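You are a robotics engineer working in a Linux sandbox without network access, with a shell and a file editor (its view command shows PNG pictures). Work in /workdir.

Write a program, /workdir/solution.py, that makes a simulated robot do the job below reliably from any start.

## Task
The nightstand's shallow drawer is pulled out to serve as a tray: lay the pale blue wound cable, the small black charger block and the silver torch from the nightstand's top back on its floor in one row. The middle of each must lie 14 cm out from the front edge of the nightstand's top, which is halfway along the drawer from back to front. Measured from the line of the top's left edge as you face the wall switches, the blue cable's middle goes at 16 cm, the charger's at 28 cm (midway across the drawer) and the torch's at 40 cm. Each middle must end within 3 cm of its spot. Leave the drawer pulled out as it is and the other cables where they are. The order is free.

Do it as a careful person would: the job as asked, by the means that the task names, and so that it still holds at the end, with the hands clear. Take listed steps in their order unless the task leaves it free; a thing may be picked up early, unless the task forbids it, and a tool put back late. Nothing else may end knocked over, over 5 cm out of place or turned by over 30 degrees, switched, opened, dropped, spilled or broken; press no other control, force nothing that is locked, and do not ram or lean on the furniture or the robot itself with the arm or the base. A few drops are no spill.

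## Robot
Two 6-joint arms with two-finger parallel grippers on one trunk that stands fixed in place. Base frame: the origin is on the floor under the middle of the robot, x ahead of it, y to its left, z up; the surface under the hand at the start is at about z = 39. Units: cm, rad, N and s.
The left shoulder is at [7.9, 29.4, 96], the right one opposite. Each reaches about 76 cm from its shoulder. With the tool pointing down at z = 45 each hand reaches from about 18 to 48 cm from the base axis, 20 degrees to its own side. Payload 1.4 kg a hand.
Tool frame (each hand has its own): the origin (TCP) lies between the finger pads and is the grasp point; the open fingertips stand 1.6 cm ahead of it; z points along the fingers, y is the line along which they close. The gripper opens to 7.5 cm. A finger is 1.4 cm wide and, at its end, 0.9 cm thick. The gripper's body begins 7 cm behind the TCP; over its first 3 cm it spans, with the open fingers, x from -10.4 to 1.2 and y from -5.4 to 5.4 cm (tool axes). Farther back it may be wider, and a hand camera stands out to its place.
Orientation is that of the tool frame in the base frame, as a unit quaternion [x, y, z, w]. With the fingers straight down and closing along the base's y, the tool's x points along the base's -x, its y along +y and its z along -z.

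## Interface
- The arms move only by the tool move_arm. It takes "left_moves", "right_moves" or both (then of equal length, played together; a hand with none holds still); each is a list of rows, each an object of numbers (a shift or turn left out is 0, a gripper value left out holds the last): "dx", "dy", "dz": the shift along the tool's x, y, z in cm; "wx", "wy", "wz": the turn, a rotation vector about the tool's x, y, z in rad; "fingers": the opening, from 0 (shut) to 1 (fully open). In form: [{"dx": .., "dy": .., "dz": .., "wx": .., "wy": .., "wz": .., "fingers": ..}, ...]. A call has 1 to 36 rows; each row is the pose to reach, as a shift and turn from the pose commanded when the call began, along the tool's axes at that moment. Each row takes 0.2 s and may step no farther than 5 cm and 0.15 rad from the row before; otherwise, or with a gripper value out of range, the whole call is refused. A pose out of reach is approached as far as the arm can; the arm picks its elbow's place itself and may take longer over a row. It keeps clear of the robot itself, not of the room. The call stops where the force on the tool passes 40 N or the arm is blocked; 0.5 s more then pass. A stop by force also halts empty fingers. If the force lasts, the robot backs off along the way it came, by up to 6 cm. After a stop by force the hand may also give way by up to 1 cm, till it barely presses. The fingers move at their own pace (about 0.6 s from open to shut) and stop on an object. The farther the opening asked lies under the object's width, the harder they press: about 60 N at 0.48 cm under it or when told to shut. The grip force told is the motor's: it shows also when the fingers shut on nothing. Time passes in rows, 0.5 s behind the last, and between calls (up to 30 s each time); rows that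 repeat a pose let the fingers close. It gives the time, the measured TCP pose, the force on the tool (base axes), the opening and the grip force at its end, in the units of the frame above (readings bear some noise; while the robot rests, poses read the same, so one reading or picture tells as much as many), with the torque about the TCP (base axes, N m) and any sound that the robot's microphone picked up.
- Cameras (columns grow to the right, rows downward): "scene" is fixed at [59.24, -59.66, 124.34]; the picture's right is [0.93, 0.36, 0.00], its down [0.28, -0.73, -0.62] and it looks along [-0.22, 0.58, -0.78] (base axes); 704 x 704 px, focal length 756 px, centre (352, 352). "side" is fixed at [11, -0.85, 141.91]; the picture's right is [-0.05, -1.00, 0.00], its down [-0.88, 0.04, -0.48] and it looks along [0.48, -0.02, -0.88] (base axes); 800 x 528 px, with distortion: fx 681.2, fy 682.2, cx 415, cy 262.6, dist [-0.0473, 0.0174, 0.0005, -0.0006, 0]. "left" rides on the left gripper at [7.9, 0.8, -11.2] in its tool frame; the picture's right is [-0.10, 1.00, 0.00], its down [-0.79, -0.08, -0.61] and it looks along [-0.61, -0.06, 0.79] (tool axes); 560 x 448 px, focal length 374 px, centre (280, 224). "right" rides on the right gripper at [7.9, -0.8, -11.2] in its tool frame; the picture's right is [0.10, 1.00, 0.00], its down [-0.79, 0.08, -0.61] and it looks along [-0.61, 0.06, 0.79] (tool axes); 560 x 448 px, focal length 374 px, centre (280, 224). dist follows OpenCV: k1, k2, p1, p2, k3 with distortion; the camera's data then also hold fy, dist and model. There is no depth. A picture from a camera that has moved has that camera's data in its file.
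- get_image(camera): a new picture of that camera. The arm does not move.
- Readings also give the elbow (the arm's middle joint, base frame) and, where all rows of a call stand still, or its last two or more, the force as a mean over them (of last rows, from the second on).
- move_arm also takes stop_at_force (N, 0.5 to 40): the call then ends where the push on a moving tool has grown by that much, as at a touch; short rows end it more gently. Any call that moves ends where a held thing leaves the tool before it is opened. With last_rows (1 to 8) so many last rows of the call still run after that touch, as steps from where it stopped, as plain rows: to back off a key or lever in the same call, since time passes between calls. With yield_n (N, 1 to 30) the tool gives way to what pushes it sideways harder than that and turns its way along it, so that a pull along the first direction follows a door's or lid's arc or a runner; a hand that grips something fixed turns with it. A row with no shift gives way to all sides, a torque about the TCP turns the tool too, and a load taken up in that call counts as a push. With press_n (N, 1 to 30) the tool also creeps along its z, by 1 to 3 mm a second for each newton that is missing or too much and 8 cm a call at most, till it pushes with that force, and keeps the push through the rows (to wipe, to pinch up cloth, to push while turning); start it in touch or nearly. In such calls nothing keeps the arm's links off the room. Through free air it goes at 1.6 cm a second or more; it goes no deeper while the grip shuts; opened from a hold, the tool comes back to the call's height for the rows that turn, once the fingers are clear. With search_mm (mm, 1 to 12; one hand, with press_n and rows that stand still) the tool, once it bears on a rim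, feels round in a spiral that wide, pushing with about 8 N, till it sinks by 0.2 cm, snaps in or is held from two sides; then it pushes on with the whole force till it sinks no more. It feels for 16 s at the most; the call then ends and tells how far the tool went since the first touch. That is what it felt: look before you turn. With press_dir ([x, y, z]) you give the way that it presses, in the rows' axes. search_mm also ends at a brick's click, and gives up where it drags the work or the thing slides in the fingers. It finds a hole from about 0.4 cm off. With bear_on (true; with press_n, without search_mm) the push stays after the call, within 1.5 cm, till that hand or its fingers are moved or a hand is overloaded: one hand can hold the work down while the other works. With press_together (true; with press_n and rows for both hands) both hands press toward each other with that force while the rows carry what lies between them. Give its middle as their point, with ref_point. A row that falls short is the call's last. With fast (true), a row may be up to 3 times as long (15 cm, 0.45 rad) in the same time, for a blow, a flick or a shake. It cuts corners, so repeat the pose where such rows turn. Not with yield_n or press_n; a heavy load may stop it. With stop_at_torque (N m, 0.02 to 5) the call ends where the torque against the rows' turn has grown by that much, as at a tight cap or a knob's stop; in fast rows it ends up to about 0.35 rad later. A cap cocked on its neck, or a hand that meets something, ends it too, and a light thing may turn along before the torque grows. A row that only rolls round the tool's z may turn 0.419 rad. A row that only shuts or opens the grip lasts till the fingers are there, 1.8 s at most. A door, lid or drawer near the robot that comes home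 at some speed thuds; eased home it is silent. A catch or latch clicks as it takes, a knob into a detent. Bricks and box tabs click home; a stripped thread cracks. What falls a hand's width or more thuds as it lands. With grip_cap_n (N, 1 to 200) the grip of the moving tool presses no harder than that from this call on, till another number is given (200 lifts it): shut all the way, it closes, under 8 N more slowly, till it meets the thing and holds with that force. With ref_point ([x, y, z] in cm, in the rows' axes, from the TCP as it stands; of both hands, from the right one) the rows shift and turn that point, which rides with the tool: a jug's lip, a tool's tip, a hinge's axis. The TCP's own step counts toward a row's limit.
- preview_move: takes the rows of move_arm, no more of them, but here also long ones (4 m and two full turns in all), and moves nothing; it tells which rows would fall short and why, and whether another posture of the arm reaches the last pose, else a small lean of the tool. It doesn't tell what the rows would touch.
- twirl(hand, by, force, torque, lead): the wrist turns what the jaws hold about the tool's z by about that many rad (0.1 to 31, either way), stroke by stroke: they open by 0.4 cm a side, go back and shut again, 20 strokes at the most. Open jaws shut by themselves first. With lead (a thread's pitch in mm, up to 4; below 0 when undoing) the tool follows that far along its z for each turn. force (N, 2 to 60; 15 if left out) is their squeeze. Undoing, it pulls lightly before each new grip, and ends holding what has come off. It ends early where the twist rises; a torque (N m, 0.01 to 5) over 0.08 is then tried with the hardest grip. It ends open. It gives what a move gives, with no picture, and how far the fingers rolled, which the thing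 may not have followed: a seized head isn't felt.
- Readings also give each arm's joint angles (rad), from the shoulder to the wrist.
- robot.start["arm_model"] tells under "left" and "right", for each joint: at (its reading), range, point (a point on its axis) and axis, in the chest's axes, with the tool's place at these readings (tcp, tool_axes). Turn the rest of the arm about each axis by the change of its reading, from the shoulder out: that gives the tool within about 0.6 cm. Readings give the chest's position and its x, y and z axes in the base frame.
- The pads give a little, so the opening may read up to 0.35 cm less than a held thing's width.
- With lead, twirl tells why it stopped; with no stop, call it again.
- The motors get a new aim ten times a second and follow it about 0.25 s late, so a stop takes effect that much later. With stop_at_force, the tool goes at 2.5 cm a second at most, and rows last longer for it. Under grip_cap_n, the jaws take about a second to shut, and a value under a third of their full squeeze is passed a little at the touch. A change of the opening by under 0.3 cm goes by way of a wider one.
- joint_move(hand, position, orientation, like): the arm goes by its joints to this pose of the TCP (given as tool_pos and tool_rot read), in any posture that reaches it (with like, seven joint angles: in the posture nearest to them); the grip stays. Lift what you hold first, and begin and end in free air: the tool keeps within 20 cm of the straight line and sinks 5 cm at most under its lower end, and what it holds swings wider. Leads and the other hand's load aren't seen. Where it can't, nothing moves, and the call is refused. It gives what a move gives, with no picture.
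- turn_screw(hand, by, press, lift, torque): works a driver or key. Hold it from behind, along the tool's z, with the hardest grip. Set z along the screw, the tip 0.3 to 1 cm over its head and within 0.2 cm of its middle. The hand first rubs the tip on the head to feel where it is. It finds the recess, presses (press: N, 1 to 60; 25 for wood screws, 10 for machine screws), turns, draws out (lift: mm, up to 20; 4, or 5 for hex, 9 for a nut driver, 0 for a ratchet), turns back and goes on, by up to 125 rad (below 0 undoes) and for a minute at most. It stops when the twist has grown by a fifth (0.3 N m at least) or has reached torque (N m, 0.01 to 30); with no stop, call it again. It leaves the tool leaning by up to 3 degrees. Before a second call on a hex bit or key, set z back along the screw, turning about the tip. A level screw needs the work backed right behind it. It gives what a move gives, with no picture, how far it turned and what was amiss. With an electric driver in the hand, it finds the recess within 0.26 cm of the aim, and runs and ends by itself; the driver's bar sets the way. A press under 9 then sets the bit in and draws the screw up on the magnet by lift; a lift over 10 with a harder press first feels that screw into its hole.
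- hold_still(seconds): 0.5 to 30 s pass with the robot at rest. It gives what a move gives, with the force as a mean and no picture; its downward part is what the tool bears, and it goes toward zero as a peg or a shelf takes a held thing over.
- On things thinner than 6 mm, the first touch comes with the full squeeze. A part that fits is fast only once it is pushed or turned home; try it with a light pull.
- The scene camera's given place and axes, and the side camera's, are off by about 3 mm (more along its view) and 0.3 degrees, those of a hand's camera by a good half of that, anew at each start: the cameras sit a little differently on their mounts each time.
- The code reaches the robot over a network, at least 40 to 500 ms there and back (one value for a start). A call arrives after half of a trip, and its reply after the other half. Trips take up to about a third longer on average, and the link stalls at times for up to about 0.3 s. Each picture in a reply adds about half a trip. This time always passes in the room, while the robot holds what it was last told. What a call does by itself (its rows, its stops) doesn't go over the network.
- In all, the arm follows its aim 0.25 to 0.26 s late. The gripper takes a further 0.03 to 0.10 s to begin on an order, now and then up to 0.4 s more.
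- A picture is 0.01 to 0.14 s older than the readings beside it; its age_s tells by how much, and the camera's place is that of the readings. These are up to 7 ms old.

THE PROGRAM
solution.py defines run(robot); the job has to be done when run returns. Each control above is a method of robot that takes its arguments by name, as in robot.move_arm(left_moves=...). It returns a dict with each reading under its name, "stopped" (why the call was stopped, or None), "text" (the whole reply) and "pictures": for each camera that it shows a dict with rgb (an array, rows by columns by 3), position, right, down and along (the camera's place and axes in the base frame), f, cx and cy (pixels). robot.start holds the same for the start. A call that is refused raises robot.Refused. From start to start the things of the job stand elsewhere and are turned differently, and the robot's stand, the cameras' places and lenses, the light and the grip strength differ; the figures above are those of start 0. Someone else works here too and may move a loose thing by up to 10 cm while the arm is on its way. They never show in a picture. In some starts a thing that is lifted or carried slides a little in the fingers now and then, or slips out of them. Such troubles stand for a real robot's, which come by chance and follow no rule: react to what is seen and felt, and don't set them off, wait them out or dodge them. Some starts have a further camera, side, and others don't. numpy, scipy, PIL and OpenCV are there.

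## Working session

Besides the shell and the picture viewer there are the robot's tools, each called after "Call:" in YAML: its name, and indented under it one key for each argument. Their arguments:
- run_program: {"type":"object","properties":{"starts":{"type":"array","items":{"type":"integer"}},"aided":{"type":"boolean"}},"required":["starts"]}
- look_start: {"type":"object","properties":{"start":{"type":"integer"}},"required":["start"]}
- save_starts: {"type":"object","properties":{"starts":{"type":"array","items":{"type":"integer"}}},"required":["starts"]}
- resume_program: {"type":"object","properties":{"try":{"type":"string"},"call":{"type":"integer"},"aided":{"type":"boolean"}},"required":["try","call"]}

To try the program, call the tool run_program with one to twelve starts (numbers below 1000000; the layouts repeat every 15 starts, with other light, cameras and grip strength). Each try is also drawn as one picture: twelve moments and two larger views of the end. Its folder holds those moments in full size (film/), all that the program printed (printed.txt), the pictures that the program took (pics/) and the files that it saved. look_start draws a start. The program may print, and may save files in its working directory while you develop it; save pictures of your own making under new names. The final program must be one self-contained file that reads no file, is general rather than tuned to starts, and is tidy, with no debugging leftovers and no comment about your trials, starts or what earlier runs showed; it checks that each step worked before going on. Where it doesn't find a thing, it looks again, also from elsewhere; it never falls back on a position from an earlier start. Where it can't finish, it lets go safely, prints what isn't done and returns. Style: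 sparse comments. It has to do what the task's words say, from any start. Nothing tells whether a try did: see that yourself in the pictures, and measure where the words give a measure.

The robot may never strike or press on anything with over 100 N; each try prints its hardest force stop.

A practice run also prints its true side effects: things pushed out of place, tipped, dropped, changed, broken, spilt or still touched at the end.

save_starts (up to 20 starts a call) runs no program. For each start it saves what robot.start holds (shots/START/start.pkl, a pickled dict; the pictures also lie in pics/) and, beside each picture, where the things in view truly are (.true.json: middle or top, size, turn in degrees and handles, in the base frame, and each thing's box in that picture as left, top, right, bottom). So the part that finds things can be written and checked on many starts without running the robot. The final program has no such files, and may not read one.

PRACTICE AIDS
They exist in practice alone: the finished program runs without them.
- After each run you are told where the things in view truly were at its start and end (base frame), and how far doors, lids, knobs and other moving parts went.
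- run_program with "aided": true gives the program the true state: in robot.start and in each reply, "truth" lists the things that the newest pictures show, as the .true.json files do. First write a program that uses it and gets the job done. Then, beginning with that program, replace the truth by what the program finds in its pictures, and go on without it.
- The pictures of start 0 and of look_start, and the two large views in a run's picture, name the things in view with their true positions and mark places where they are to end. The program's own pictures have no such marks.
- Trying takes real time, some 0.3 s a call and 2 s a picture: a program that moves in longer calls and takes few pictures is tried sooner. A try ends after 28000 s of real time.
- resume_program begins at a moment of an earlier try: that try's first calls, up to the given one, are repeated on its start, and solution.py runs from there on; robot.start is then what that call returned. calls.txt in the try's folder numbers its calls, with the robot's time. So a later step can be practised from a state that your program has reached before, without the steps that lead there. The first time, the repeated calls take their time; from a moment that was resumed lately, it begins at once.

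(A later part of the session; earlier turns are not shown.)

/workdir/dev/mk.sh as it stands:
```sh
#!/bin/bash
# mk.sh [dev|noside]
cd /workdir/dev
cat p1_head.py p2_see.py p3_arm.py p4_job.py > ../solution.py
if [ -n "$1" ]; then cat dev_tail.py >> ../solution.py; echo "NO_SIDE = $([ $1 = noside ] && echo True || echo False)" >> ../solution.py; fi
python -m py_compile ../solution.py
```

```bash
cd /workdir/dev; cat p4_job.py
```

```text
class Job:
    def __init__(self, robot):
        self.robot = robot
        self.arms = {hand: Arm(robot, hand) for hand in HANDS}
        self.cameras = [camera for camera in ("scene", "side") if camera in robot.start["pictures"]]
        self.stand = None
        self.views = []
        self.places = {}
        self.doubted = {}
        self.yaws = {}
        self.failed = {name: [] for name in FROM_LEFT}
        self.moves = dict.fromkeys(FROM_LEFT, 0)

    def view(self, camera):
        return View(self.robot.get_image(camera=camera)["pictures"][camera], self.arms.get(camera))

    def overviews(self, arm):
        """The drawer and the top, seen from above by the hand's camera."""
        arm.swing(AHEAD)
        y = 14.0 if arm.hand == "left" else -14.0
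        views = [self.view(arm.hand) for tilt in (-10, 18) if arm.move(np.array([35.0, y, 87.0, 0, tilt, 0]))]
        arm.park()
        return views

    def survey(self, thorough):
        """Finds the nightstand and the things with the fixed cameras and, if thorough, with the hands' too."""
        for arm in self.arms.values():
            arm.park()
        fixed = [self.view(camera) for camera in self.cameras]
        moving = [view for arm in self.arms.values() for view in self.overviews(arm)] if thorough else []
        self.stand = self.stand or find_stand(fixed, moving)
        self.places = {}
        if self.stand:
            self.views = [view.align(self.stand) for view in fixed]
            marks = landmarks(self.views, self.stand)
            self.views += [view.align(self.stand, marks) for view in moving]
            self.places = {name: find_thing(self.views, self.stand, name, 0.5 if thorough else 0.6, self.yaws.get(name))
                           for name in FROM_LEFT}

    def miss(self, name):
        """How far the thing lies from its spot, if it is seen on the drawer's floor."""
        place = self.places.get(name)
        return np.linalg.norm(place.xy - spot(self.stand, name)) if place and place.z == FLOOR_Z else np.inf

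    def todo(self):
        return [name for name in FROM_LEFT if self.miss(name) > min(GOOD_ENOUGH + 0.2 * self.moves[name], SURELY_WITHIN)]

    def approach(self, name, place, grasp, leeway):
        """Brings the open hand round the thing by its camera; gives the pose that it came down on, or None."""
        arm, seen = self.arms[grasp.hand], place
        point = place.from_base(grasp.pose[:2])
        trust = (0.5, 1.0) if name == "torch" else (1.0, 1.0)  # seen end on, the torch's length tells little
        if not arm.go_over(raised(grasp.pose, HOVER)):
            return None
        for height in (CLOSE + 1, CLOSE):
            seen = sight(self.view(arm.hand), name, Frame(seen.xy, seen.yaw, place.z))
            offset = seen and trust * (place.from_base(seen.to_base(point)) - point)
            if seen is None or np.linalg.norm(offset) > leeway or abs(wrap(seen.yaw - place.yaw)) > 25:
                print(f"The {name} does not lie as the survey showed.")
                return None
            pose = reachable(arm.hand, grasp.pose + np.r_[turned(offset, place.yaw), 0, 0, 0, 0])
            if not (arm.move(raised(pose, arm.aim[2] - pose[2]), 1.0, grasp.gap)
                    and arm.move(raised(pose, height), 1.0)):
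                return None
        touch = arm.touch_down(pose)
        if touch is None or touch > 1.8:
            print(f"The hand met something above the {name}.")
            self.failed[name].append(grasp.pose)
            return None
        return pose

    def transfer(self, move):
        """Carries out the move; false if the thing was not taken up."""
        name, grasp, release = move.name, move.grasp, move.release
        arm, place = self.arms[grasp.hand], self.places[name]
        # A large offset may mean that the thing was moved, so it is followed only after a second survey.
        confirmed = name in self.doubted and np.linalg.norm(self.doubted[name] - place.xy) < 1.0
        self.doubted[name] = place.xy
        pose = self.approach(name, place, grasp, 5.0 if confirmed else 2.8)
        if pose is None:
            self.failed[name] += [grasp.pose] * int(confirmed)
            return False
        # The arm's own error, as seen at the grasp, turns with it round its axis.
        swing = twist(arm.hand, pose) - pose[3] - twist(arm.hand, release) + release[3]
        shift = turned(pose[:2] - grasp.pose[:2], swing)
        release = reachable(arm.hand, release + np.r_[shift, 0, 0, pose[4] - grasp.pose[4], 0])
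        near = place.z == FLOOR_Z and abs(wrap(release[3] - pose[3])) < 35 and np.linalg.norm((release - pose)[:2]) < 9
        z = arm.pose[2] if release[2] > TOP_Z else pose[2] + 5 if near else CARRY_Z
        del self.doubted[name]
        self.yaws.pop(name, None)
        taken = arm.shut(SQUEEZE[name]) and arm.lift(z)
        if not taken:
            print(f"The fingers got no firm hold of the {name}.")
            self.failed[name].append(grasp.pose)
            if arm.holding and arm.pose[2] > pose[2] + 1.5:
                arm.set_down(pose)
        elif arm.set_down(release):
            self.moves[name] += 1
            self.yaws[name] = move.final_yaw
        elif arm.holding:
            print(f"The way is blocked: the {name} goes back.")
            if not (arm.lift(z) and arm.set_down(pose)) and arm.holding:
                arm.touch_down(raised(arm.aim, FLOOR_Z - arm.aim[2]))
        arm.let_go(grasp.gap)
        return taken

    def next_move(self, names):
        """The torch goes first, as it needs room in the drawer; then whichever is easier to take."""
        moves = [plan(Room(self.stand, clutter(self.views, self.stand, name, place)), name, place,
                      self.failed[name])
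                 for name, place in self.places.items() if place and name in names]
        first = "torch" if len(self.failed["torch"]) < 3 else None
        return min(filter(None, moves), key=lambda move: (move.name != first, move.cost), default=None)

    def work(self):
        failures = 0
        for _ in range(ROUNDS):
            thorough = failures > 1 or len(self.cameras) < 2
            self.survey(thorough)
            todo = self.todo()
            if not todo:
                return
            move = self.next_move(["torch"] if "torch" in todo and not thorough else todo)
            if move:
                failures = 0 if self.transfer(move) else failures + 1
            else:
                failures += 2
            if failures > 7:
                break
        self.survey(True)


def run(robot):
    job = Job(robot)
    job.work()
    for name in FROM_LEFT:
        if not job.places.get(name):
            print(f"Not done: the {name} was not found.")
        elif job.miss(name) == np.inf:
            print(f"Not done: the {name} still lies on the top.")
        else:
            verdict = "Done" if job.miss(name) <= SURELY_WITHIN else "Not done"
            print(f"{verdict}: the {name} lies {job.miss(name):.1f} cm from its spot.")
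```

```bash
cd /workdir/dev; cat p2_see.py; cat dev_tail.py; cat tr.sh
```

```text
WOODWORK = [block(*TOP, 20.0, TOP_Z), block(*PANEL, 37.8, PANEL_Z), block(*LEFT_SIDE, 38.0, SIDE_Z),
            block(*RIGHT_SIDE, 38.0, SIDE_Z), block(*FLOOR, 38.0, FLOOR_Z), block(43.0, 45.0, -42.7, 28.7, 20.0, 124.0)]
DRAWER_MOUTH = np.array([(x, y, z) for x, z in ((FLOOR[0], PANEL_Z), (FLOOR[1], SIDE_Z)) for y in FLOOR[2:]])
FINGER = np.vstack([block(-0.8, 0.8, -0.15, 0.95, 0.0, 1.8), block(-10.4, 1.3, -0.15, 2.3, -7.0, -5.0)])
PALM = block(-10.4, 1.6, -5.6, 5.6, -10.0, -6.6)
PRONGS = np.array([[(x, y, 1.15) for x in (1.8, 2.1, 2.4, 2.7) for y in (-0.7, -0.55, 0.55, 0.7)]])


def ramp(values, low, high):
    return np.clip((values - low) / (high - low), 0, 1)


def blurred(image, sigma):
    return cv2.GaussianBlur(image, (0, 0), sigma)


def grown(mask, radius):
    size = 2 * round(radius) + 1
    return cv2.dilate(mask.astype(np.uint8), cv2.getStructuringElement(cv2.MORPH_ELLIPSE, (size, size)))


def filled(outlines, shape):
    mask = np.zeros(shape, np.uint8)
    for outline in outlines:
        cv2.fillConvexPoly(mask, np.rint(outline * 16).astype(np.int32), 1, cv2.LINE_8, 4)
    return mask


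def climb(score, start, steps):
    """The highest score near start, and the parameters that give it."""
    simplex = start + np.vstack([np.zeros(len(start)), np.diag(steps)])
    best = optimize.minimize(lambda p: -score(p), start, method="Nelder-Mead",
                             options=dict(initial_simplex=simplex, xatol=0.05, fatol=np.inf, maxfev=200))
    return -best.fun, best.x


def highest(results):
    return max(results, key=lambda result: result[0])


def peaks(scores, count, spacing):
    found = np.argwhere(scores == ndimage.maximum_filter(scores, spacing))
    return found[np.argsort(-scores[tuple(found.T)])[:count]]


def surface(stand, height):
    """The map's cells as points at that height over the top and the drawer's floor."""
    return stand.to_base(np.dstack([MAP, np.where(ON_TOP, TOP_Z, FLOOR_Z) + height]))


class View:
    """A picture with its camera, and how much each pixel looks like wood or like one of the things."""

    def __init__(self, picture, arm=None):
        self.position = np.array(picture["position"], float)
        self.axes = np.array([picture[key] for key in ("right", "down", "along")], float)
        self.focal = np.array([picture["f"], picture.get("fy", picture["f"])])
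        self.centre = np.array([picture["cx"], picture["cy"]]) - 0.5
        self.distortion = picture.get("dist", [0.0] * 5)
        red, green, blue = cv2.split(np.log(blurred(picture["rgb"].astype(np.float32), 0.7) + 6))
        plain = red - green <= max(0.25, np.percentile(red - green, 10))
        self.wood = ramp(red - green - np.median((red - green)[plain]), 0.17, 0.35)
        tint = blue - red - np.median((blue - red)[plain])
        bluish = ramp(tint, 0.09, 0.2)
        light = green - np.median(red[self.wood >= self.wood.max()])
        self.looks = {"cable": (1 - self.wood) * bluish,
                      "torch": (1 - self.wood) * (1 - bluish) * ramp(light, -0.25, 0.15),
                      "charger": (1 - self.wood) * (1 - bluish) * ramp(light - 2 * tint, 0.3, 0.0)}
        self.free = np.ones_like(self.wood)
        self.pivot, self.play, self.slack = self.position, 0.4, 0.25
        if arm:
            finger = FINGER + (0, arm.gap / 2, 0)
            parts = [rotation(arm.pose).apply(part) + arm.pose[:3] for part in (finger, finger * (1, -1, 1), PALM)]
            self.free -= self.silhouette(parts)
            self.pivot, self.play, self.slack = arm.pose[:3], 3.0, 0.75
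        self.shows = {TOP_Z: self.free, FLOOR_Z: self.free}

    def project(self, points):
        p = (points - self.position) @ self.axes.T
        depth = np.maximum(p[..., 2], 0.5)
        x, y = p[..., 0] / depth, p[..., 1] / depth
        k1, k2, p1, p2, k3 = self.distortion
        r = np.minimum(x * x + y * y, 1.2)
        gain = 1 + r * (k1 + r * (k2 + r * k3))
        bent = [x * gain + 2 * p1 * x * y + p2 * (r + 2 * x * x), y * gain + p1 * (r + 2 * y * y) + 2 * p2 * x * y]
        return np.clip(np.stack(bent, -1) * self.focal + self.centre, -30000, 30000).astype(np.float32)

    def scale(self, point):
        return self.focal[0] / max((point - self.position) @ self.axes[2], 8.0)

    def sample(self, image, points, corner=(0, 0)):
        return cv2.remap(image, self.project(points) - np.float32(corner), None, cv2.INTER_LINEAR)

    def outlines(self, parts):
        return [cv2.convexHull(self.project(part))[:, 0] for part in parts]

    def silhouette(self, parts):
        return filled(self.outlines(parts), self.wood.shape)

    def woodwork(self, stand):
        return self.silhouette([stand.to_base(part) for part in WOODWORK])

    def edges(self, sigma):
        """Weights that add up highest over a silhouette that covers the wood and runs along its rim."""
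        around = blurred(self.wood * self.free, sigma) / (blurred(self.free, sigma) + 1e-3)
        return ((self.wood - around) / sigma + 0.03 * (around > 0.95)) * self.free

    def align(self, stand, marks=None):
        """Turns the camera within its play till it sees the nightstand, and the marks on it, where they are."""
        position, axes = self.position, self.axes

        def fit(angles, edges):
            turn = Rotation.from_rotvec(angles @ axes, degrees=True)
            self.position, self.axes = self.pivot + turn.apply(position - self.pivot), turn.apply(axes)
            score = (edges[0] * self.woodwork(stand)).sum() - 4 * (angles @ angles) / self.play**2
            if marks is not None and len(marks):
                score -= self.sample(edges[0], marks[None]).sum() * (CELL * self.scale(marks.mean(0))) ** 2
            return score

        grid = np.linspace(-2, 2, 9) * self.play
        _, best = search(fit, [self], grid, grid, 3 + 2 * self.play)
        fit(best, [self.wood])
        top = self.silhouette([stand.to_base(WOODWORK[0])])
        mouth = self.silhouette([stand.to_base(DRAWER_MOUTH)])
        lid = self.silhouette([stand.to_base(block(*TOP, TOP_Z, TOP_Z))])
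        self.shows = {TOP_Z: self.free * (top | self.woodwork(stand)), FLOOR_Z: self.free * (mouth > lid)}
        return self

    def mapped(self, image, stand, height):
        """The image laid onto the map, with zero where the surface is out of sight."""
        points = surface(stand, height)
        on_top, on_floor = (self.sample(image * self.shows[z], points) for z in (TOP_Z, FLOOR_Z))
        return on_top * within(MAP, TOP) + on_floor * within(MAP, FLOOR)

    def match(self, name, place, level, close_up=False):
        """Up to 1 where the thing's silhouette is filled with its colour and the rim round it is not."""
        outlines = self.outlines([place.to_base(part) for part in SHAPES[name]])
        rim = max(round(0.8 * self.scale(place.to_base([0, 0, 1]))), 2)
        corners = np.vstack(outlines)
        low = np.maximum(corners.min(0).astype(int) - rim, 0)
        high = np.minimum(corners.max(0).astype(int) + rim + 2, self.wood.shape[::-1])
        if (high <= low).any():
            return 0.0
        window = np.s_[low[1]:high[1], low[0]:high[0]]
        shown, look = self.shows[level][window], self.looks[name][window]
        body = filled([outline - low for outline in outlines], shown.shape)
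        inside, around = body * shown, (cv2.blur(body * 255, (2 * rim + 1,) * 2) * (1 - body)) * shown
        whole = max(body.sum(), 1 if close_up else 0.7 * sum(map(cv2.contourArea, outlines)))
        contrast = (inside * look).sum() / (inside.sum() + 1) - (around * look).sum() / (around.sum() + 1)
        if name == "charger":
            contrast += 0.1 * self.sample(1 - self.wood[window], place.to_base(PRONGS), low).mean()
        return max(contrast, 0.0) * min(1.3 * inside.sum() / whole, 1.0)


def search(fit, views, xs, ys, sigma):
    """The three parameters at which fit(parameters, edges of the views) is highest: first on a grid, then finely."""
    coarse, fine = ([view.edges(s) for view in views] for s in (sigma, 3))
    scores = np.array([[fit(np.array([x, y, 0.0]), coarse) for y in ys] for x in xs])
    steps = np.full(3, xs[1] - xs[0])
    results = []
    for i, j in peaks(scores, 3, 3):
        _, rough = climb(lambda p: fit(p, coarse), np.array([xs[i], ys[j], 0.0]), steps)
        results.append(climb(lambda p: fit(p, fine), rough, steps / 3))
    return highest(results)


def fit_stand(views, xs, ys):
    def fit(p, edges):
        return sum((edge * view.woodwork(Frame(p[:2], p[2]))).sum() for view, edge in zip(views, edges))

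    return search(fit, views, xs, ys, 8)[1]


def find_stand(fixed, moving):
    """Where the nightstand stands: roughly by all views together, then by each fixed camera. None if unseen."""
    rough = fit_stand(fixed + moving, np.arange(38, 67, 1.5), np.arange(-15, 15.5, 1.5))
    near = np.linspace(-3, 3, 5)
    fits = [fit_stand([view], rough[0] + near, rough[1] + near) for view in fixed]
    mean = np.mean([p for p in fits if np.linalg.norm((p - rough)[:2]) < 5] or [rough], axis=0)
    stand = Frame(mean[:2], mean[2])
    seen = any(((view.wood - 0.3) * view.woodwork(stand)).sum() > 0 for view in fixed + moving)
    return stand if seen else None


def candidates(view, stand, name):
    """The likeliest places of the thing, by its footprint against the view laid onto the map."""
    look = view.mapped(view.looks[name], stand, 1.3)
    yaws, scores = np.arange(0, 180, 15), []
    for yaw in yaws:
        parts = [turned(part[:, :2], yaw)[:, ::-1].astype(np.float32) / CELL + 42 for part in SHAPES[name]]
        body = filled([cv2.convexHull(part)[:, 0] for part in parts], (85, 85))
        rim = grown(body, 5) - grown(body, 2)
        scores.append(cv2.filter2D(look, -1, body / body.sum() - rim / rim.sum(), borderType=cv2.BORDER_CONSTANT))
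    best, which = np.max(scores, 0), np.argmax(scores, 0)
    return [Frame(stand.to_base(MAP[i, j]), stand.yaw + yaws[which[i, j]], TOP_Z if ON_TOP[i, j] else FLOOR_Z)
            for i, j in peaks(best, 2, 25) if best[i, j] > 0.2]


def half_turns(name, place, step):
    """The place, and the same turned on the spot by that step again and again."""
    pivot = np.vstack(SHAPES[name])[:, :2].mean(0)
    return [Frame(place.to_base(pivot) - turned(pivot, place.yaw + turn), place.yaw + turn, place.z)
            for turn in range(0, 360, step)]


def find_thing(views, stand, name, least_match, likely_yaw=None):
    """Where the thing lies, or None if no view shows it well enough."""
    def matches(p, level):
        return [view.match(name, Frame(p[:2], 10 * p[2], level), level) for view in views]

    guesses = [guess for view in views for guess in candidates(view, stand, name)]
    results = [(*climb(lambda p: sum(matches(p, start.z)), np.r_[start.xy, start.yaw / 10], [0.6, 0.6, 1.0]), start.z)
               for guess in guesses for start in half_turns(name, guess, 90 if name == "charger" else 180)]
    if not results:
        return None
    if likely_yaw is not None:
        results = [(score + 0.03 * len(views) * (abs(wrap(10 * p[2] - likely_yaw)) < 45), p, level)
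                   for score, p, level in results]
    _, p, level = highest(results)
    return Frame(p[:2], wrap(10 * p[2]), level) if max(matches(p, level)) > least_match else None


def sight(view, name, place):
    """Where a hand's camera sees the thing that is expected at the place, or None if it is not near there."""
    def shifted(p):
        return Frame(place.xy + p[:2], place.yaw + 10 * p[2], place.z + p[3])

    def score(p):
        doubt = (p[:2] @ p[:2]) / 1.5**2 + (p[2] / 2) ** 2 + (p[3] / 0.7) ** 2
        return view.match(name, shifted(p), place.z, close_up=True) - 0.012 * doubt

    grid = [np.array([x, y, 0, 0]) for x in np.arange(-3, 3.1, 1.5) for y in np.arange(-3, 3.1, 1.5)]
    value, best = climb(score, max(grid, key=score), [0.6, 0.6, 0.8, 0.4])
    return shifted(best) if value > 0.4 else None


def clutter(views, stand, name=None, place=None):
    """The map's cells that no view shows to be bare wood, leaving out the thing named."""
    taken = np.zeros(ON_TOP.shape, bool)
    for height in (0.3, 1.4):
        layer = within(MAP, TOP, 0.8) | within(MAP, FLOOR, 0.8)
        ground = layer.copy()
        for view in views:
            bare = view.wood
            if name:
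                own = view.silhouette([place.to_base(part) for part in SHAPES[name]])
                bare = np.maximum(bare, grown(own, (0.8 + view.slack) * view.scale(place.to_base([0, 0, 1]))))
            layer &= grown(ground & (view.mapped(bare, stand, height) < 0.5), view.slack / CELL) > 0
        taken |= layer
    return taken


def landmarks(views, stand):
    """Points on the small loose things that the views show."""
    taken = clutter(views, stand)
    wide = grown(grown(~taken, 3.0 / CELL) == 0, 4.0 / CELL) > 0
    inner = within(MAP, TOP, 3.0) | within(MAP, FLOOR, 3.0)
    return surface(stand, 0.9)[taken & inner & ~wide]




import pickle, time
np.set_printoptions(precision=1, suppress=True, linewidth=200)
LOG, TR, ST = [], {}, dict(pics=0)
def truth_things(reply):
    out = {}
    for t in reply.get('truth', []):
        n = t['name']
        if n == 'wound cable': n = {7.4: 'cable', 9.6: 'white', 10.2: 'dark'}.get(max(t['size']), 'other')
        if n == 'nightstand drawer': n = 'floor' if 'top' in t else 'drawer'
        out[n] = t
    return out
def tplace(name):
    t = TR.get(name)
    return t and Frame(np.array(t['centre'][:2]), t['yaw'] + (90 if name == 'charger' else 0), TOP_Z if t['centre'][2] > 48 else FLOOR_Z)
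def note(*a):
    with open('trace.txt', 'a') as f: print(*a, file=f)
def _view(self, camera):
    r = self.robot.get_image(camera=camera); TR.update(truth_things(r))
    LOG.append(dict(cam=camera, pic=r['pictures'][camera], truth=dict(TR), poses={h: a.pose.copy() for h, a in self.arms.items()}, gaps={h: a.gap for h, a in self.arms.items()}))
    return View(r['pictures'][camera], self.arms.get(camera))
Job.view = _view
def wrapf(owner, name, after):
    f = getattr(owner, name) if not isinstance(owner, dict) else owner[name]
    def g(*a, **k):
        r = f(*a, **k); after(r, *a, **k); return r
    if isinstance(owner, dict): owner[name] = g
    else: setattr(owner, name, g)
def a_survey(r, self, thorough):
    out = []
    for n in FROM_LEFT:
        p, t = self.places.get(n), tplace(n)
        out.append(f"{n[:5]} " + ("None" if p is None else f"{p.xy}{p.yaw:.0f} m{self.miss(n):.1f}" + (f" e{np.linalg.norm(p.xy - t.xy):.1f}/{wrap(p.yaw - t.yaw):.0f}" if t else "")))
    note(f"#{len(LOG)} survey{'T' if thorough else ''}", *out)
wrapf(Job, 'survey', a_survey)
wrapf(globals(), 'plan', lambda r, room, name, place, failed: note('  plan', name, r and (r.grasp.hand[0], r.grasp.pose, round(r.grasp.gap, 1), r.release[:4], round(r.cost))))
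def a_sight(r, view, name, place):
    t = tplace(name); LOG[-1].update(name=name, expect=(place.xy, place.yaw, place.z), seen=r and (r.xy, r.yaw, r.z))
    hd = LOG[-1]['poses'][LOG[-1]['cam']][3]
    note(f'  #{len(LOG)} sight', r and (turned(r.xy - place.xy, -hd), round(wrap(r.yaw - place.yaw)), round(r.z - place.z, 1)), 'vs truth', r and t and (turned(r.xy - t.xy, -hd), round(wrap(r.yaw - t.yaw))))
wrapf(globals(), 'sight', a_sight)
wrapf(Arm, 'touch_down', lambda r, self, goal: note('  touch', r and round(r, 2), (self.pose - goal)))
wrapf(Arm, 'set_gap', lambda r, self, gap, lift=0, **k: note('  gap', self.gap, self.pose - self.aim))
def a_follow(r, self, poses, gaps, **k):
    if self.gap < 4.6 and not len(gaps) and len(poses) > 3: note('   carry', round(self.gap, 2), 'z', round(self.pose[2]))
wrapf(Arm, 'follow', a_follow)
_print = print
def print(*a, file=None, **k):
    _print(*a, file=file, **k)
    if file is None: note('  >>', *a)
_run = run
def run(robot):
    robot.start['pictures'] = dict.fromkeys(['scene'] if NO_SIDE else ['scene', 'side'])
    try: _run(robot)
    finally: pickle.dump(LOG, open('log.pkl', 'wb'))
#!/bin/bash
sed 's/array//g; s/np.float64//g; s/ minf//g; s/  */ /g; s/\[ /[/g; s/ vs truth/ T/; s/[(),'"'"']//g; s/the commanded pose.*//; s/^\( gap [0-9.]*\).*/\1/; s/^\( touch [-0-9.]* \[[^ ]* [^ ]*\).*/\1]/' /workdir/runs/$1/trace.txt | awk '/^ (gap|touch|carry|#)/{printf "%s;", $0; next} {printf "\n%s", $0}' | cut -c1-420; echo
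```

```bash
cd /workdir/dev; ./mk.sh dev; ls /workdir /workdir/tries | tail -50
```

```text
/workdir:
__pycache__
dev
pics
runs
shots
solution.py
start0ls: cannot access '/workdir/tries': No such file or directory
```

Call:
run_program:
  starts: [0,5,12,14,30]
  aided: true

```text
start 0: the program ran to its end; ended at 230 s after 142 calls; force stops 0; side effects: none; picture: runs/034_start0/film.png
truly, at the start (base frame, cm): charger middle [51.7, 2.0, 53.1], turned -90.0 degrees; nightstand drawer top [33.0, -5.0, 39.0], turned -90.0 degrees; torch middle [64.0, -24.7, 54.2], turned 0.0 degrees; wound cable middle [53.5, 9.7, 52.9], turned -86.0 degrees; wound cable middle [55.4, -12.1, 53.4], turned -139.0 degrees; small plug middle [56.8, -4.6, 52.3], turned 123.0 degrees; wound cable middle [41.8, -22.9, 40.1], turned -90.0 degrees; nightstand drawer middle [35.0, -5.0, 41.9], slid to 30.0 (shut 0.0, open 30.0)
truly, at the end (base frame, cm): charger middle [33.4, -4.2, 40.1], turned -139.0 degrees; nightstand drawer top [33.1, -5.0, 39.0], turned -90.0 degrees; torch middle [33.8, -17.5, 41.2], turned 34.0 degrees; wound cable middle [34.4, 7.6, 39.9], turned 45.0 degrees; handset cord middle [7.2, -68.3, 55.9]; star key middle [27.3, -68.4, 58.5], slid to -0.0 (shut 0.0, open 0.2); zero key middle [27.3, -70.6, 58.5], slid to -0.0 (shut 0.0, open 0.2); hash key middle [27.3, -72.8, 58.5], slid to -0.0 (shut 0.0, open 0.2); handset middle [31.4, -62.7, 60.6], turned -90.0 degrees; seven key middle [29.7, -68.4, 58.5], slid to -0.0 (shut 0.0, open 0.2); eight key middle [29.7, -70.6, 58.5], slid to -0.0 (shut 0.0, open 0.2); nine key middle [29.7, -72.8, 58.5], slid to -0.0 (shut 0.0, open 0.2); telephone middle [31.5, -67.5, 57.1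], turned -90.0 degrees
truly, parts that move: nightstand drawer slides from 0 (shut) to 300 (open) mm: 300 at the start, 298.8 to 300 on the way, 298.8 at the end; night light switch turns from -4 (shut) to 4 (open) degrees: -4.5 at the start, -4.5 to -4.5 on the way, -4.5 at the end; window bed lamp switch turns from -4 (shut) to 4 (open) degrees: -4.5 at the start, -4.5 to -4.5 on the way, -4.5 at the end; wall bed lamp switch turns from -4 (shut) to 4 (open) degrees: -4.5 at the start, -4.5 to -4.5 on the way, -4.5 at the end; room light switch turns from -4 (shut) to 4 (open) degrees: 4.5 at the start, 4.5 to 4.5 on the way, 4.5 at the end; do not disturb switch turns from -4 (shut) to 4 (open) degrees: -4.5 at the start, -4.5 to -4.5 on the way, -4.5 at the end; please clean switch turns from -4 (shut) to 4 (open) degrees: -4.5 at the start, -4.5 to -4.5 on the way, -4.5 at the end; hall light switch turns from -4 (shut) to 4 (open) degrees: 4.5 at the start, 4.5 to 4.5 on the way, 4.5 at the end
The torch does not lie as the survey showed.
Done: the torch lies 1.0 cm from its spot.
Done: the cable lies 1.2 cm from its spot.
Done: the charger lies 1.1 cm from its spot.

start 5: the program ran to its end; ended at 280 s after 188 calls; force stops 0; side effects: none; picture: runs/034_start5/film.png
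truly, at the start (base frame, cm): charger middle [51.7, 12.0, 53.1], turned -90.0 degrees; nightstand drawer top [33.0, 5.0, 39.0], turned -90.0 degrees; torch middle [65.4, -19.4, 54.2], turned 0.0 degrees; wound cable middle [53.7, 20.5, 52.9], turned -78.0 degrees; small plug middle [56.8, 5.4, 52.3], turned 123.0 degrees; wound cable middle [55.4, -2.1, 53.4], turned -139.0 degrees; nightstand drawer middle [35.0, 5.0, 41.9], slid to 30.0 (shut 0.0, open 30.0); wound cable middle [41.8, -12.9, 40.1], turned -90.0 degrees; wide plug middle [68.3, -8.2, 52.4], turned -171.0 degrees
truly, at the end (base frame, cm): charger middle [32.4, 6.3, 40.1], turned -119.0 degrees; nightstand drawer top [33.0, 5.0, 39.0], turned -90.0 degrees; torch middle [32.1, -6.6, 41.2], turned 27.0 degrees; wound cable middle [33.2, 17.2, 39.9], turned -69.0 degrees; handset cord middle [7.2, -58.3, 55.9]; hash key middle [27.3, -62.8, 58.5], slid to -0.0 (shut 0.0, open 0.2); zero key middle [27.3, -60.6, 58.5], slid to -0.0 (shut 0.0, open 0.2); star key middle [27.3, -58.4, 58.5], slid to -0.0 (shut 0.0, open 0.2); nine key middle [29.7, -62.8, 58.5], slid to -0.0 (shut 0.0, open 0.2); eight key middle [29.7, -60.6, 58.5], slid to -0.0 (shut 0.0, open 0.2); seven key middle [29.7, -58.4, 58.5], slid to -0.0 (shut 0.0, open 0.2); handset middle [31.4, -52.7, 60.6], turned -90.0 degrees; six key middle [32.1, -62.8, 58.5], slid to -0.0 (shut 0.0, open 0.2); five key middle [32.1, -60.6, 58.5], slid to -0.0 (shut 0.0, open 0.2); four key middle [32.1, -58.4, 58.5], slid to -0.0 (shut 0.0, open 0.2); telephone middle [31.5, -57.5, 57.1], turned -90.0 degrees
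truly, parts that move: nightstand drawer slides from 0 (shut) to 300 (open) mm: 300 at the start, 300 to 300 on the way, 300 at the end; hash key slides from 0 (shut) to 2 (open) mm: -0 at the start, -0 to -0 on the way, -0 at the end; zero key slides from 0 (shut) to 2 (open) mm: -0 at the start, -0 to -0 on the way, -0 at the end; star key slides from 0 (shut) to 2 (open) mm: -0 at the start, -0 to -0 on the way, -0 at the end; nine key slides from 0 (shut) to 2 (open) mm: -0 at the start, -0 to -0 on the way, -0 at the end; eight key slides from 0 (shut) to 2 (open) mm: -0 at the start, -0 to -0 on the way, -0 at the end; seven key slides from 0 (shut) to 2 (open) mm: -0 at the start, -0 to -0 on the way, -0 at the end; six key slides from 0 (shut) to 2 (open) mm: -0 at the start, -0 to -0 on the way, -0 at the end
The torch does not lie as the survey showed.
Done: the torch lies 1.0 cm from its spot.
Done: the cable lies 0.3 cm from its spot.
Done: the charger lies 1.7 cm from its spot.

start 12: the program ran to its end; ended at 367 s after 198 calls; force stops 0; side effects: none; picture: runs/034_start12/film.png
truly, at the start (base frame, cm): charger middle [56.7, 12.0, 53.1], turned -90.0 degrees; nightstand drawer top [38.0, 5.0, 39.0], turned -90.0 degrees; torch middle [67.6, -17.1, 54.2], turned 0.0 degrees; wound cable middle [58.6, 22.3, 52.9], turned 85.0 degrees; wound cable middle [60.4, -2.1, 53.4], turned -139.0 degrees; small plug middle [61.8, 5.3, 52.3], turned 123.0 degrees; nightstand drawer middle [40.0, 5.0, 41.9], slid to 30.0 (shut 0.0, open 30.0); wound cable middle [46.8, -12.9, 40.1], turned -90.0 degrees; wide plug middle [73.3, -8.2, 52.4], turned -171.0 degrees; nightstand drawer ring middle [20.8, 5.0, 43.5], turned to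 0.0 degrees (shut 0.0, open 100.0)
truly, at the end (base frame, cm): charger middle [38.7, 4.7, 40.1], turned -136.0 degrees; nightstand drawer top [38.0, 5.0, 39.0], turned -90.0 degrees; torch middle [38.5, -6.3, 41.1], turned 31.0 degrees; wound cable middle [37.9, 17.3, 39.9], turned 35.0 degrees; handset cord middle [12.2, -58.3, 55.9]; hash key middle [32.3, -62.8, 58.5], slid to -0.0 (shut 0.0, open 0.2); zero key middle [32.3, -60.6, 58.5], slid to -0.0 (shut 0.0, open 0.2); star key middle [32.3, -58.4, 58.5], slid to -0.0 (shut 0.0, open 0.2); nine key middle [34.7, -62.8, 58.5], slid to -0.0 (shut 0.0, open 0.2); eight key middle [34.7, -60.6, 58.5], slid to -0.0 (shut 0.0, open 0.2); seven key middle [34.7, -58.4, 58.5], slid to -0.0 (shut 0.0, open 0.2)
truly, parts that move: nightstand drawer slides from 0 (shut) to 300 (open) mm: 300 at the start, 299.8 to 300 on the way, 299.8 at the end; nightstand drawer ring turns from 0 (shut) to 100 (open) degrees: 0 at the start, 0 to 0 on the way, 0 at the end; hash key slides from 0 (shut) to 2 (open) mm: -0 at the start, -0 to -0 on the way, -0 at the end; zero key slides from 0 (shut) to 2 (open) mm: -0 at the start, -0 to -0 on the way, -0 at the end; star key slides from 0 (shut) to 2 (open) mm: -0 at the start, -0 to -0 on the way, -0 at the end; nine key slides from 0 (shut) to 2 (open) mm: -0 at the start, -0 to -0 on the way, -0 at the end; eight key slides from 0 (shut) to 2 (open) mm: -0 at the start, -0 to -0 on the way, -0 at the end; seven key slides from 0 (shut) to 2 (open) mm: -0 at the start, -0 to -0 on the way, -0 at the end
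The right arm was stopped: stopped in row 15 (right hand): the held thing left the tool; the commanded pose is now the measured one
The left arm was stopped: stopped in row 4 (left hand): the held thing left the tool; the commanded pose is now the measured one
The fingers got no firm hold of the cable.
Done: the torch lies 1.3 cm from its spot.
Done: the cable lies 0.3 cm from its spot.
Done: the charger lies 0.6 cm from its spot.

start 14: the program ran to its end; ended at 351 s after 243 calls; force stops 0; side effects: none; picture: runs/034_start14/film.png
truly, at the start (base frame, cm): charger middle [61.7, 7.0, 53.1], turned -90.0 degrees; nightstand drawer top [43.0, 0.0, 39.0], turned -90.0 degrees; torch middle [67.7, -22.6, 54.2], turned 0.0 degrees; wound cable middle [60.5, 15.8, 52.9], turned -83.0 degrees; nightstand drawer middle [45.0, 0.0, 41.9], slid to 30.0 (shut 0.0, open 30.0); wound cable middle [65.4, -7.1, 53.4], turned -139.0 degrees; handset middle [41.4, -57.7, 60.6], turned -90.0 degrees; small plug middle [66.8, 0.3, 52.3], turned 123.0 degrees
truly, at the end (base frame, cm): charger middle [43.2, 0.2, 40.1], turned -149.0 degrees; nightstand drawer top [43.0, 0.0, 39.0], turned -90.0 degrees; torch middle [44.4, -12.3, 41.2], turned 33.0 degrees; wound cable middle [44.1, 11.2, 39.9], turned 20.0 degrees; handset cord middle [17.2, -63.3, 55.9]
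truly, parts that move: nightstand drawer slides from 0 (shut) to 300 (open) mm: 300 at the start, 299.9 to 300 on the way, 299.9 at the end; night light switch turns from -4 (shut) to 4 (open) degrees: -4.5 at the start, -4.5 to -4.5 on the way, -4.5 at the end; window bed lamp switch turns from -4 (shut) to 4 (open) degrees: -4.5 at the start, -4.5 to -4.5 on the way, -4.5 at the end; wall bed lamp switch turns from -4 (shut) to 4 (open) degrees: -4.5 at the start, -4.5 to -4.5 on the way, -4.5 at the end; hall light switch turns from -4 (shut) to 4 (open) degrees: 4.5 at the start, 4.5 to 4.5 on the way, 4.5 at the end; room light switch turns from -4 (shut) to 4 (open) degrees: 4.5 at the start, 4.5 to 4.5 on the way, 4.5 at the end
Done: the torch lies 1.4 cm from its spot.
Done: the cable lies 1.4 cm from its spot.
Done: the charger lies 0.3 cm from its spot.

start 30: the program ran to its end; ended at 270 s after 170 calls; force stops 0; side effects: none; picture: runs/034_start30/film.png
truly, at the start (base frame, cm): charger middle [51.7, 2.0, 53.1], turned -90.0 degrees; nightstand drawer top [33.0, -5.0, 39.0], turned -90.0 degrees; torch middle [64.0, -24.7, 54.2], turned 0.0 degrees; wound cable middle [53.5, 9.7, 52.9], turned -86.0 degrees; small plug middle [56.8, -4.6, 52.3], turned 123.0 degrees; wound cable middle [55.4, -12.1, 53.4], turned -139.0 degrees; nightstand drawer middle [35.0, -5.0, 41.9], slid to 30.0 (shut 0.0, open 30.0); wound cable middle [41.8, -22.9, 40.1], turned -90.0 degrees
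truly, at the end (base frame, cm): charger middle [32.9, -4.2, 40.1], turned -141.0 degrees; nightstand drawer top [33.0, -5.0, 39.0], turned -90.0 degrees; torch middle [33.2, -16.7, 41.2], turned 30.0 degrees; wound cable middle [33.6, 7.4, 39.9], turned 48.0 degrees; handset cord middle [7.2, -68.3, 55.9]; star key middle [27.3, -68.4, 58.5], slid to -0.0 (shut 0.0, open 0.2); zero key middle [27.3, -70.6, 58.5], slid to -0.0 (shut 0.0, open 0.2); hash key middle [27.3, -72.8, 58.5], slid to -0.0 (shut 0.0, open 0.2); handset middle [31.4, -62.7, 60.6], turned -90.0 degrees; seven key middle [29.7, -68.4, 58.5], slid to -0.0 (shut 0.0, open 0.2); eight key middle [29.7, -70.6, 58.5], slid to -0.0 (shut 0.0, open 0.2); nine key middle [29.7, -72.8, 58.5], slid to -0.0 (shut 0.0, open 0.2); four key middle [32.1, -68.4, 58.5], slid to -0.0 (shut 0.0, open 0.2); five key middle [32.1, -70.6, 58.5], slid to -0.0 (shut 0.0, open 0.2); telephone middle [31.5, -67.5, 57.1], turned -90.0 degrees; six key middle [32.1, -72.8, 58.5], slid to -0.0 (shut 0.0, open 0.2)
truly, parts that move: nightstand drawer slides from 0 (shut) to 300 (open) mm: 300 at the start, 300 to 300 on the way, 300 at the end; star key slides from 0 (shut) to 2 (open) mm: -0 at the start, -0 to -0 on the way, -0 at the end; zero key slides from 0 (shut) to 2 (open) mm: -0 at the start, -0 to -0 on the way, -0 at the end; hash key slides from 0 (shut) to 2 (open) mm: -0 at the start, -0 to -0 on the way, -0 at the end; seven key slides from 0 (shut) to 2 (open) mm: -0 at the start, -0 to -0 on the way, -0 at the end; eight key slides from 0 (shut) to 2 (open) mm: -0 at the start, -0 to -0 on the way, -0 at the end; nine key slides from 0 (shut) to 2 (open) mm: -0 at the start, -0 to -0 on the way, -0 at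 the end; four key slides from 0 (shut) to 2 (open) mm: -0 at the start, -0 to -0 on the way, -0 at the end
Done: the torch lies 0.5 cm from its spot.
Done: the cable lies 0.7 cm from its spot.
Done: the charger lies 1.1 cm from its spot.
```

```bash
cd /workdir/dev; ./tr.sh 034_start12; ./tr.sh 034_start14; cat ../runs/034_start12/printed.txt | tail -8
```

```text
#2 survey torch [67.2 -17.2]0 e0.4/0 cable [58.4 21.9]82 e0.5/-3 charg [56.6 12. ]1 e0.1/1
 plan torch r [64.3 -17.2 53.9 0.5 44.  0. ] 6.6 [35.6 -1.6 40.9 60.5] 14 #3 sight [0.1 0.1] -2 -0.7 T [-0.3 0. ] -1; #4 sight [0.8 0.1] 0 -0.9 T [0.4 0.1] -1; touch -0.84 [0. -0.]; gap 2.93; carry 2.9 z 54; carry 2.9 z 59; carry 2.86 z 61;
 >> The right arm was stopped: stopped in row 15 right hand: the held thing left the tool;  carry 0.03 z 45; gap 6.63;
#6 survey torch [35.8 0. ]64 m7.4 e0.1/4 cable [58.4 22. ]84 e0.4/-1 charg [56.6 12. ]1 e0.1/1
 plan torch r [34.9 -1.7 41.  63.5 12.  0. ] 6.6 [36.9 -8.2 41.  33.5] 7 #7 sight [0.3 0. ] -1 -0.8 T [0.1 0.1] 2; #8 sight [0.3 0.1] -1 -0.8 T [0.5 0.1] 2; touch -0.18 [0.1 0.1]; gap 2.93; carry 2.93 z 43; carry 2.93 z 46; touch -0.14 [0.3 0.2]; gap 6.58;
#10 survey torch [38.5 -6.4]35 m1.0 e0.1/4 cable [58.3 21.9]81 e0.5/-4 charg [56.6 12. ]2 e0.1/2
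 plan cable l [57.2 21.6 54.2 45.2 32.  4. ] 7.5 [37.  16.6 41.2 45.2] 11
 plan charger l [55.1 12.  54.  1.6 20.  0. ] 6.8 [36.8 6.  41.  -48.4] 2 #11 sight [0.5 -0.7] -5 0.2 T [0.4 -0.7] -4; #12 sight [0.  -0.2] 0 0.2 T [0.4 -0.9] -4; touch 0.87 [-1. 0.3]; gap 3.53; carry 3.53 z 57; carry 3.54 z 60; carry 3.46 z 45; touch 0.13 [0. 0.]; gap 6.81;
#14 survey torch [38.5 -6.5]34 m1.0 e0.2/3 cable [58.3 21.8]82 e0.5/-3 charg [38.4 4.9]-47 m0.7 e0.3/-1
 plan cable l [57.3 21.2 54.  54.6 36.  0. ] 7.5 [37.  16.4 41.  54.6] 11 #15 sight [-0.1 -0.2] -7 0.5 T [-0.6 -0.3] -10; #16 sight [-0.  -0.1] -1 0.4 T [-0.6 -0.4] -11; touch 0.3 [0.4 -0.1]; gap 2.46;
 >> The left arm was stopped: stopped in row 4 left hand: the held thing left the tool;  carry 1.22 z 57;
 >> The fingers got no firm hold of the cable. touch 1.21 [0.1 -0.]; gap 7.48;
#18 survey torch [38.4 -6.6]34 m0.9 e0.3/3 cable [53.1 25.2]73 e0.2/-1 charg [38.4 4.9]-46 m0.6 e0.3/-0
 plan cable l [52.4 24.3 54.2 73.4 8.  4. ] 7.4 [36.6 16.8 41.2 23.4] 2 #19 sight [0.  -0.3] -7 0.3 T [-0.2 -0.2] -7; #20 sight [0.  0.1] -2 0.2 T [-0.1 -0.1] -9; touch -0.44 [0.1 -0.]; gap 2.63; carry 2.63 z 56; carry 2.63 z 60; carry 2.58 z 60; carry 2.58 z 45; touch -0.23 [-0.1 0.1]; gap 7.39;
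#22 survey torch [38.8 -6.3]34 m1.3 e0.3/3 cable [37.6 17.2]32 m0.3 e0.3/-3 charg [38.4 4.9]-47 m0.6 e0.4/-1
 >> Done: the torch lies 1.3 cm from its spot.
 >> Done: the cable lies 0.3 cm from its spot.
 >> Done: the charger lies 0.6 cm from its spot.


#2 survey torch [67.7 -22.9]0 e0.3/0 cable [60.7 15.2]-85 e0.6/-2 charg [61.9 6.7]2 e0.4/2
 plan torch r [64.8 -22.9 53.9 0.3 40.  0. ] 6.6 [41.7 -7.  40.9 60.3] 13 #3 sight [1. -0.] 3 0.5 T [1.  -0.3] 3; #4 sight [0.2 -0. ] 0 0.5 T [1.2 -0.3] 3; touch 0.23 [0.3 -0.2]; gap 2.89; carry 2.89 z 55; carry 2.89 z 59; carry 2.89 z 61; carry 2.89 z 44; touch 0.26 [0.5 0.4]; gap 6.61;
#6 survey torch [44.4 -5.5]57 m7.0 e0.4/0 cable [60.7 15.2]-86 e0.6/-3 charg [62. 6.7]1 e0.4/1
 plan torch r [42.8 -8.  41.  57.3 20.  0. ] 6.6 [41.9 -10.6 41.  47.3] 16 #7 sight [1.6 0.6] 5 -0.1 T [1.6 0.2] 6; #8 sight [0.8 0.3] -2 -0.3 T [2.4 0.6] 4; touch -0.0 [-0.1 0.1]; gap 2.93; carry 2.93 z 43; touch 0.06 [0.7 0.4]; gap 6.61;
#10 survey torch [44.9 -7.7]47 m5.0 e0.5/1 cable [60.7 15.2]-85 e0.6/-2 charg [61.9 6.6]2 e0.5/2
 plan torch r [42.8 -9.8 41.  46.5 16.  0. ] 6.6 [41.2 -10.5 41.  46.5] 15 #11 sight [1.3 1. ] 4 -0.3 T [1.4 0.5] 5; #12 sight [0.8 -0. ] 0 -0.4 T [2.2 0.4] 5; touch -0.1 [0.2 0.2]; gap 2.94; carry 2.91 z 43; touch -0.0 [0.3 0.3]; gap 6.62;
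#14 survey torch [43.3 -8.5]45 m4.0 e0.3/1 cable [60.7 15.2]-86 e0.6/-3 charg [62. 6.6]2 e0.4/2
 plan torch r [41.2 -10.6 41.4 45.  8.  -7. ] 6.6 [41.5 -14.1 41.4 35. ] 8 #15 sight [1.9 0.8] 2 -0.6 T [1.8 0.5] 3; #16 sight [0.  -0.2] 2 -0.6 T [1.8 0.4] 6; touch -0.33 [0. -0.]; gap 2.9; carry 2.9 z 43; carry 2.9 z 46; touch -0.11 [0.3 0.]; gap 6.55;
#18 survey torch [44.6 -12.6]34 m1.4 e0.4/1 cable [60.7 15.2]-84 e0.6/-1 charg [62. 6.6]2 e0.5/2
 plan cable l [60.6 17.2 54.6 -65.6 24.  8. ] 7.5 [41.5 10.4 41.6 44.4] 16
 plan charger l [60.  6.6 53.9 2.1 44.  0. ] 6.0 [42.2 1.2 40.9 -57.9] 9 #19 sight [0.3 -1. ] 6 1.2 T [0.6 -1.4] 8; #20 sight [-0.5 -0. ] 0 1.2 T [0.1 -1.4] 8; touch 1.06 [0.3 -0.2]; gap 3.53; carry 3.53 z 57; carry 3.53 z 60; carry 3.53 z 45; touch 1.19 [0. 0.]; gap 5.94;
#22 survey torch [44.7 -12.5]33 m1.5 e0.3/-0 cable [60.7 15.2]-85 e0.6/-2 charg [43.4 0.1]-62 m0.5 e0.3/-3
 plan cable l [60.3 17.5 54.3 -49.4 28.  4. ] 7.5 [41.3 9.9 41.3 50.6] 16 #23 sight [1.1 0.4] 4 -0.0 T [1.7 0.2] 1; #24 sight [-0.3 -0.1] 2 0.3 T [1.4 0.1] 4; touch 0.38 [-0. -0.1]; gap 2.62; carry 2.62 z 57; carry 2.62 z 60; carry 2.62 z 61; carry 2.62 z 45; touch 0.09 [-0.1 0.1]; gap 7.48;
#26 survey torch [44.6 -12.5]33 m1.4 e0.3/-0 cable [44.3 10.8]20 m1.4 e0.5/0 charg [43.4 -0.2]-62 m0.3 e0.4/-3
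 >> Done: the torch lies 1.4 cm from its spot.
 >> Done: the cable lies 1.4 cm from its spot.
 >> Done: the charger lies 0.3 cm from its spot.

The right arm was stopped: stopped in row 15 (right hand): the held thing left the tool; the commanded pose is now the measured one
The left arm was stopped: stopped in row 4 (left hand): the held thing left the tool; the commanded pose is now the measured one
The fingers got no firm hold of the cable.
Done: the torch lies 1.3 cm from its spot.
Done: the cable lies 0.3 cm from its spot.
Done: the charger lies 0.6 cm from its spot.
```

View /workdir/runs/034_start12/film.png

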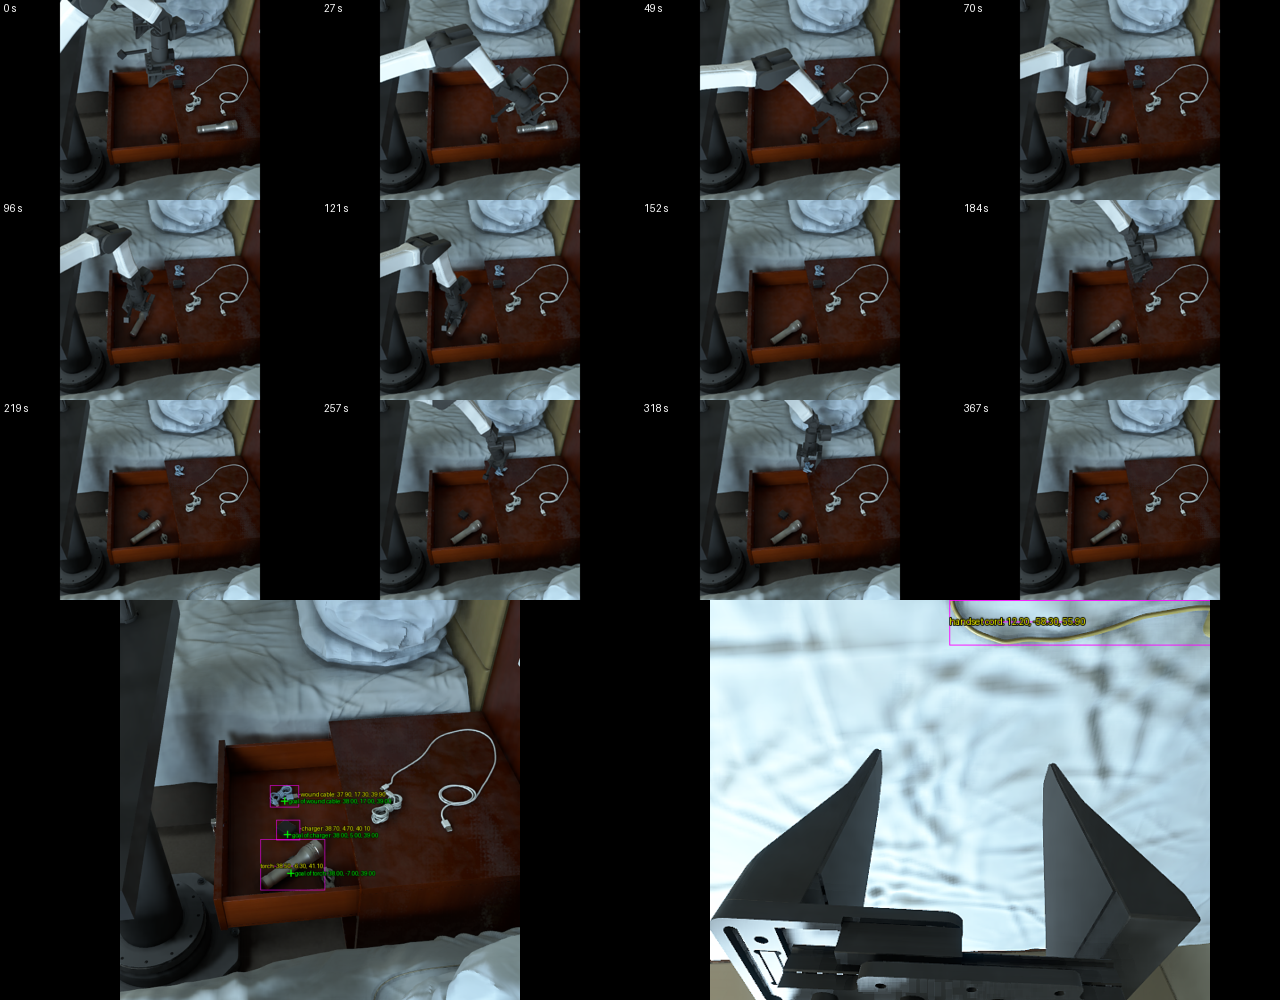

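```bash
cd /workdir/runs/034_start12; ls . film pics | head -70; awk 'NR>=122 && NR<=158' calls.txt | cut -c1-220
```

```text
.:
calls.txt
film
film.png
log.pkl
pics
printed.txt
solution.py
trace.txt

film:
00_0s.png
01_27s.png
02_49s.png
03_70s.png
04_96s.png
05_121s.png
06_152s.png
07_184s.png
08_219s.png
09_257s.png
10_318s.png
11_367s.png

pics:
000_left.json
000_left.png
000_right.json
000_right.png
000_scene.json
000_scene.png
000_side.json
000_side.png
006_scene.json
006_scene.png
007_side.json
007_side.png
012_right.json
012_right.png
016_right.json
016_right.png
050_scene.json
050_scene.png
051_side.json
051_side.png
057_right.json
057_right.png
060_right.json
060_right.png
101_scene.json
101_scene.png
102_side.json
102_side.png
107_left.json
107_left.png
110_left.json
110_left.png
144_scene.json
144_scene.png
145_side.json
145_side.png
150_left.json
150_left.png
153_left.json
153_left.png
184_scene.json
184_scene.png
185_side.json
185_side.png
191_left.json
122 233.1 s get_image
123 234.7 s move_arm
124 236.5 s move_arm
125 236.9 s get_image
126 238.5 s move_arm
127 239.8 s move_arm
128 241.2 s move_arm
129 242.5 s move_arm
130 243.8 s move_arm
131 245.2 s move_arm
132 246.5 s move_arm
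133 247.8 s move_arm
134 249.1 s move_arm
135 250.4 s move_arm
136 251.8 s move_arm
137 257.1 s move_arm
138 259.0 s move_arm
139 260.4 s move_arm
140 261.8 s move_arm
141 263.2 s move_arm
142 264.6 s move_arm
143 265.9 s move_arm
144 267.3 s move_arm
145 268.6 s move_arm
146 270.0 s move_arm
147 271.4 s move_arm
148 273.9 s move_arm
149 275.3 s move_arm
150 276.6 s move_arm
151 282.0 s move_arm
152 284.5 s joint_move
153 284.9 s get_image
154 285.5 s get_image
155 292.8 s joint_move
156 298.2 s move_arm
157 299.6 s move_arm
158 301.0 s move_arm
```

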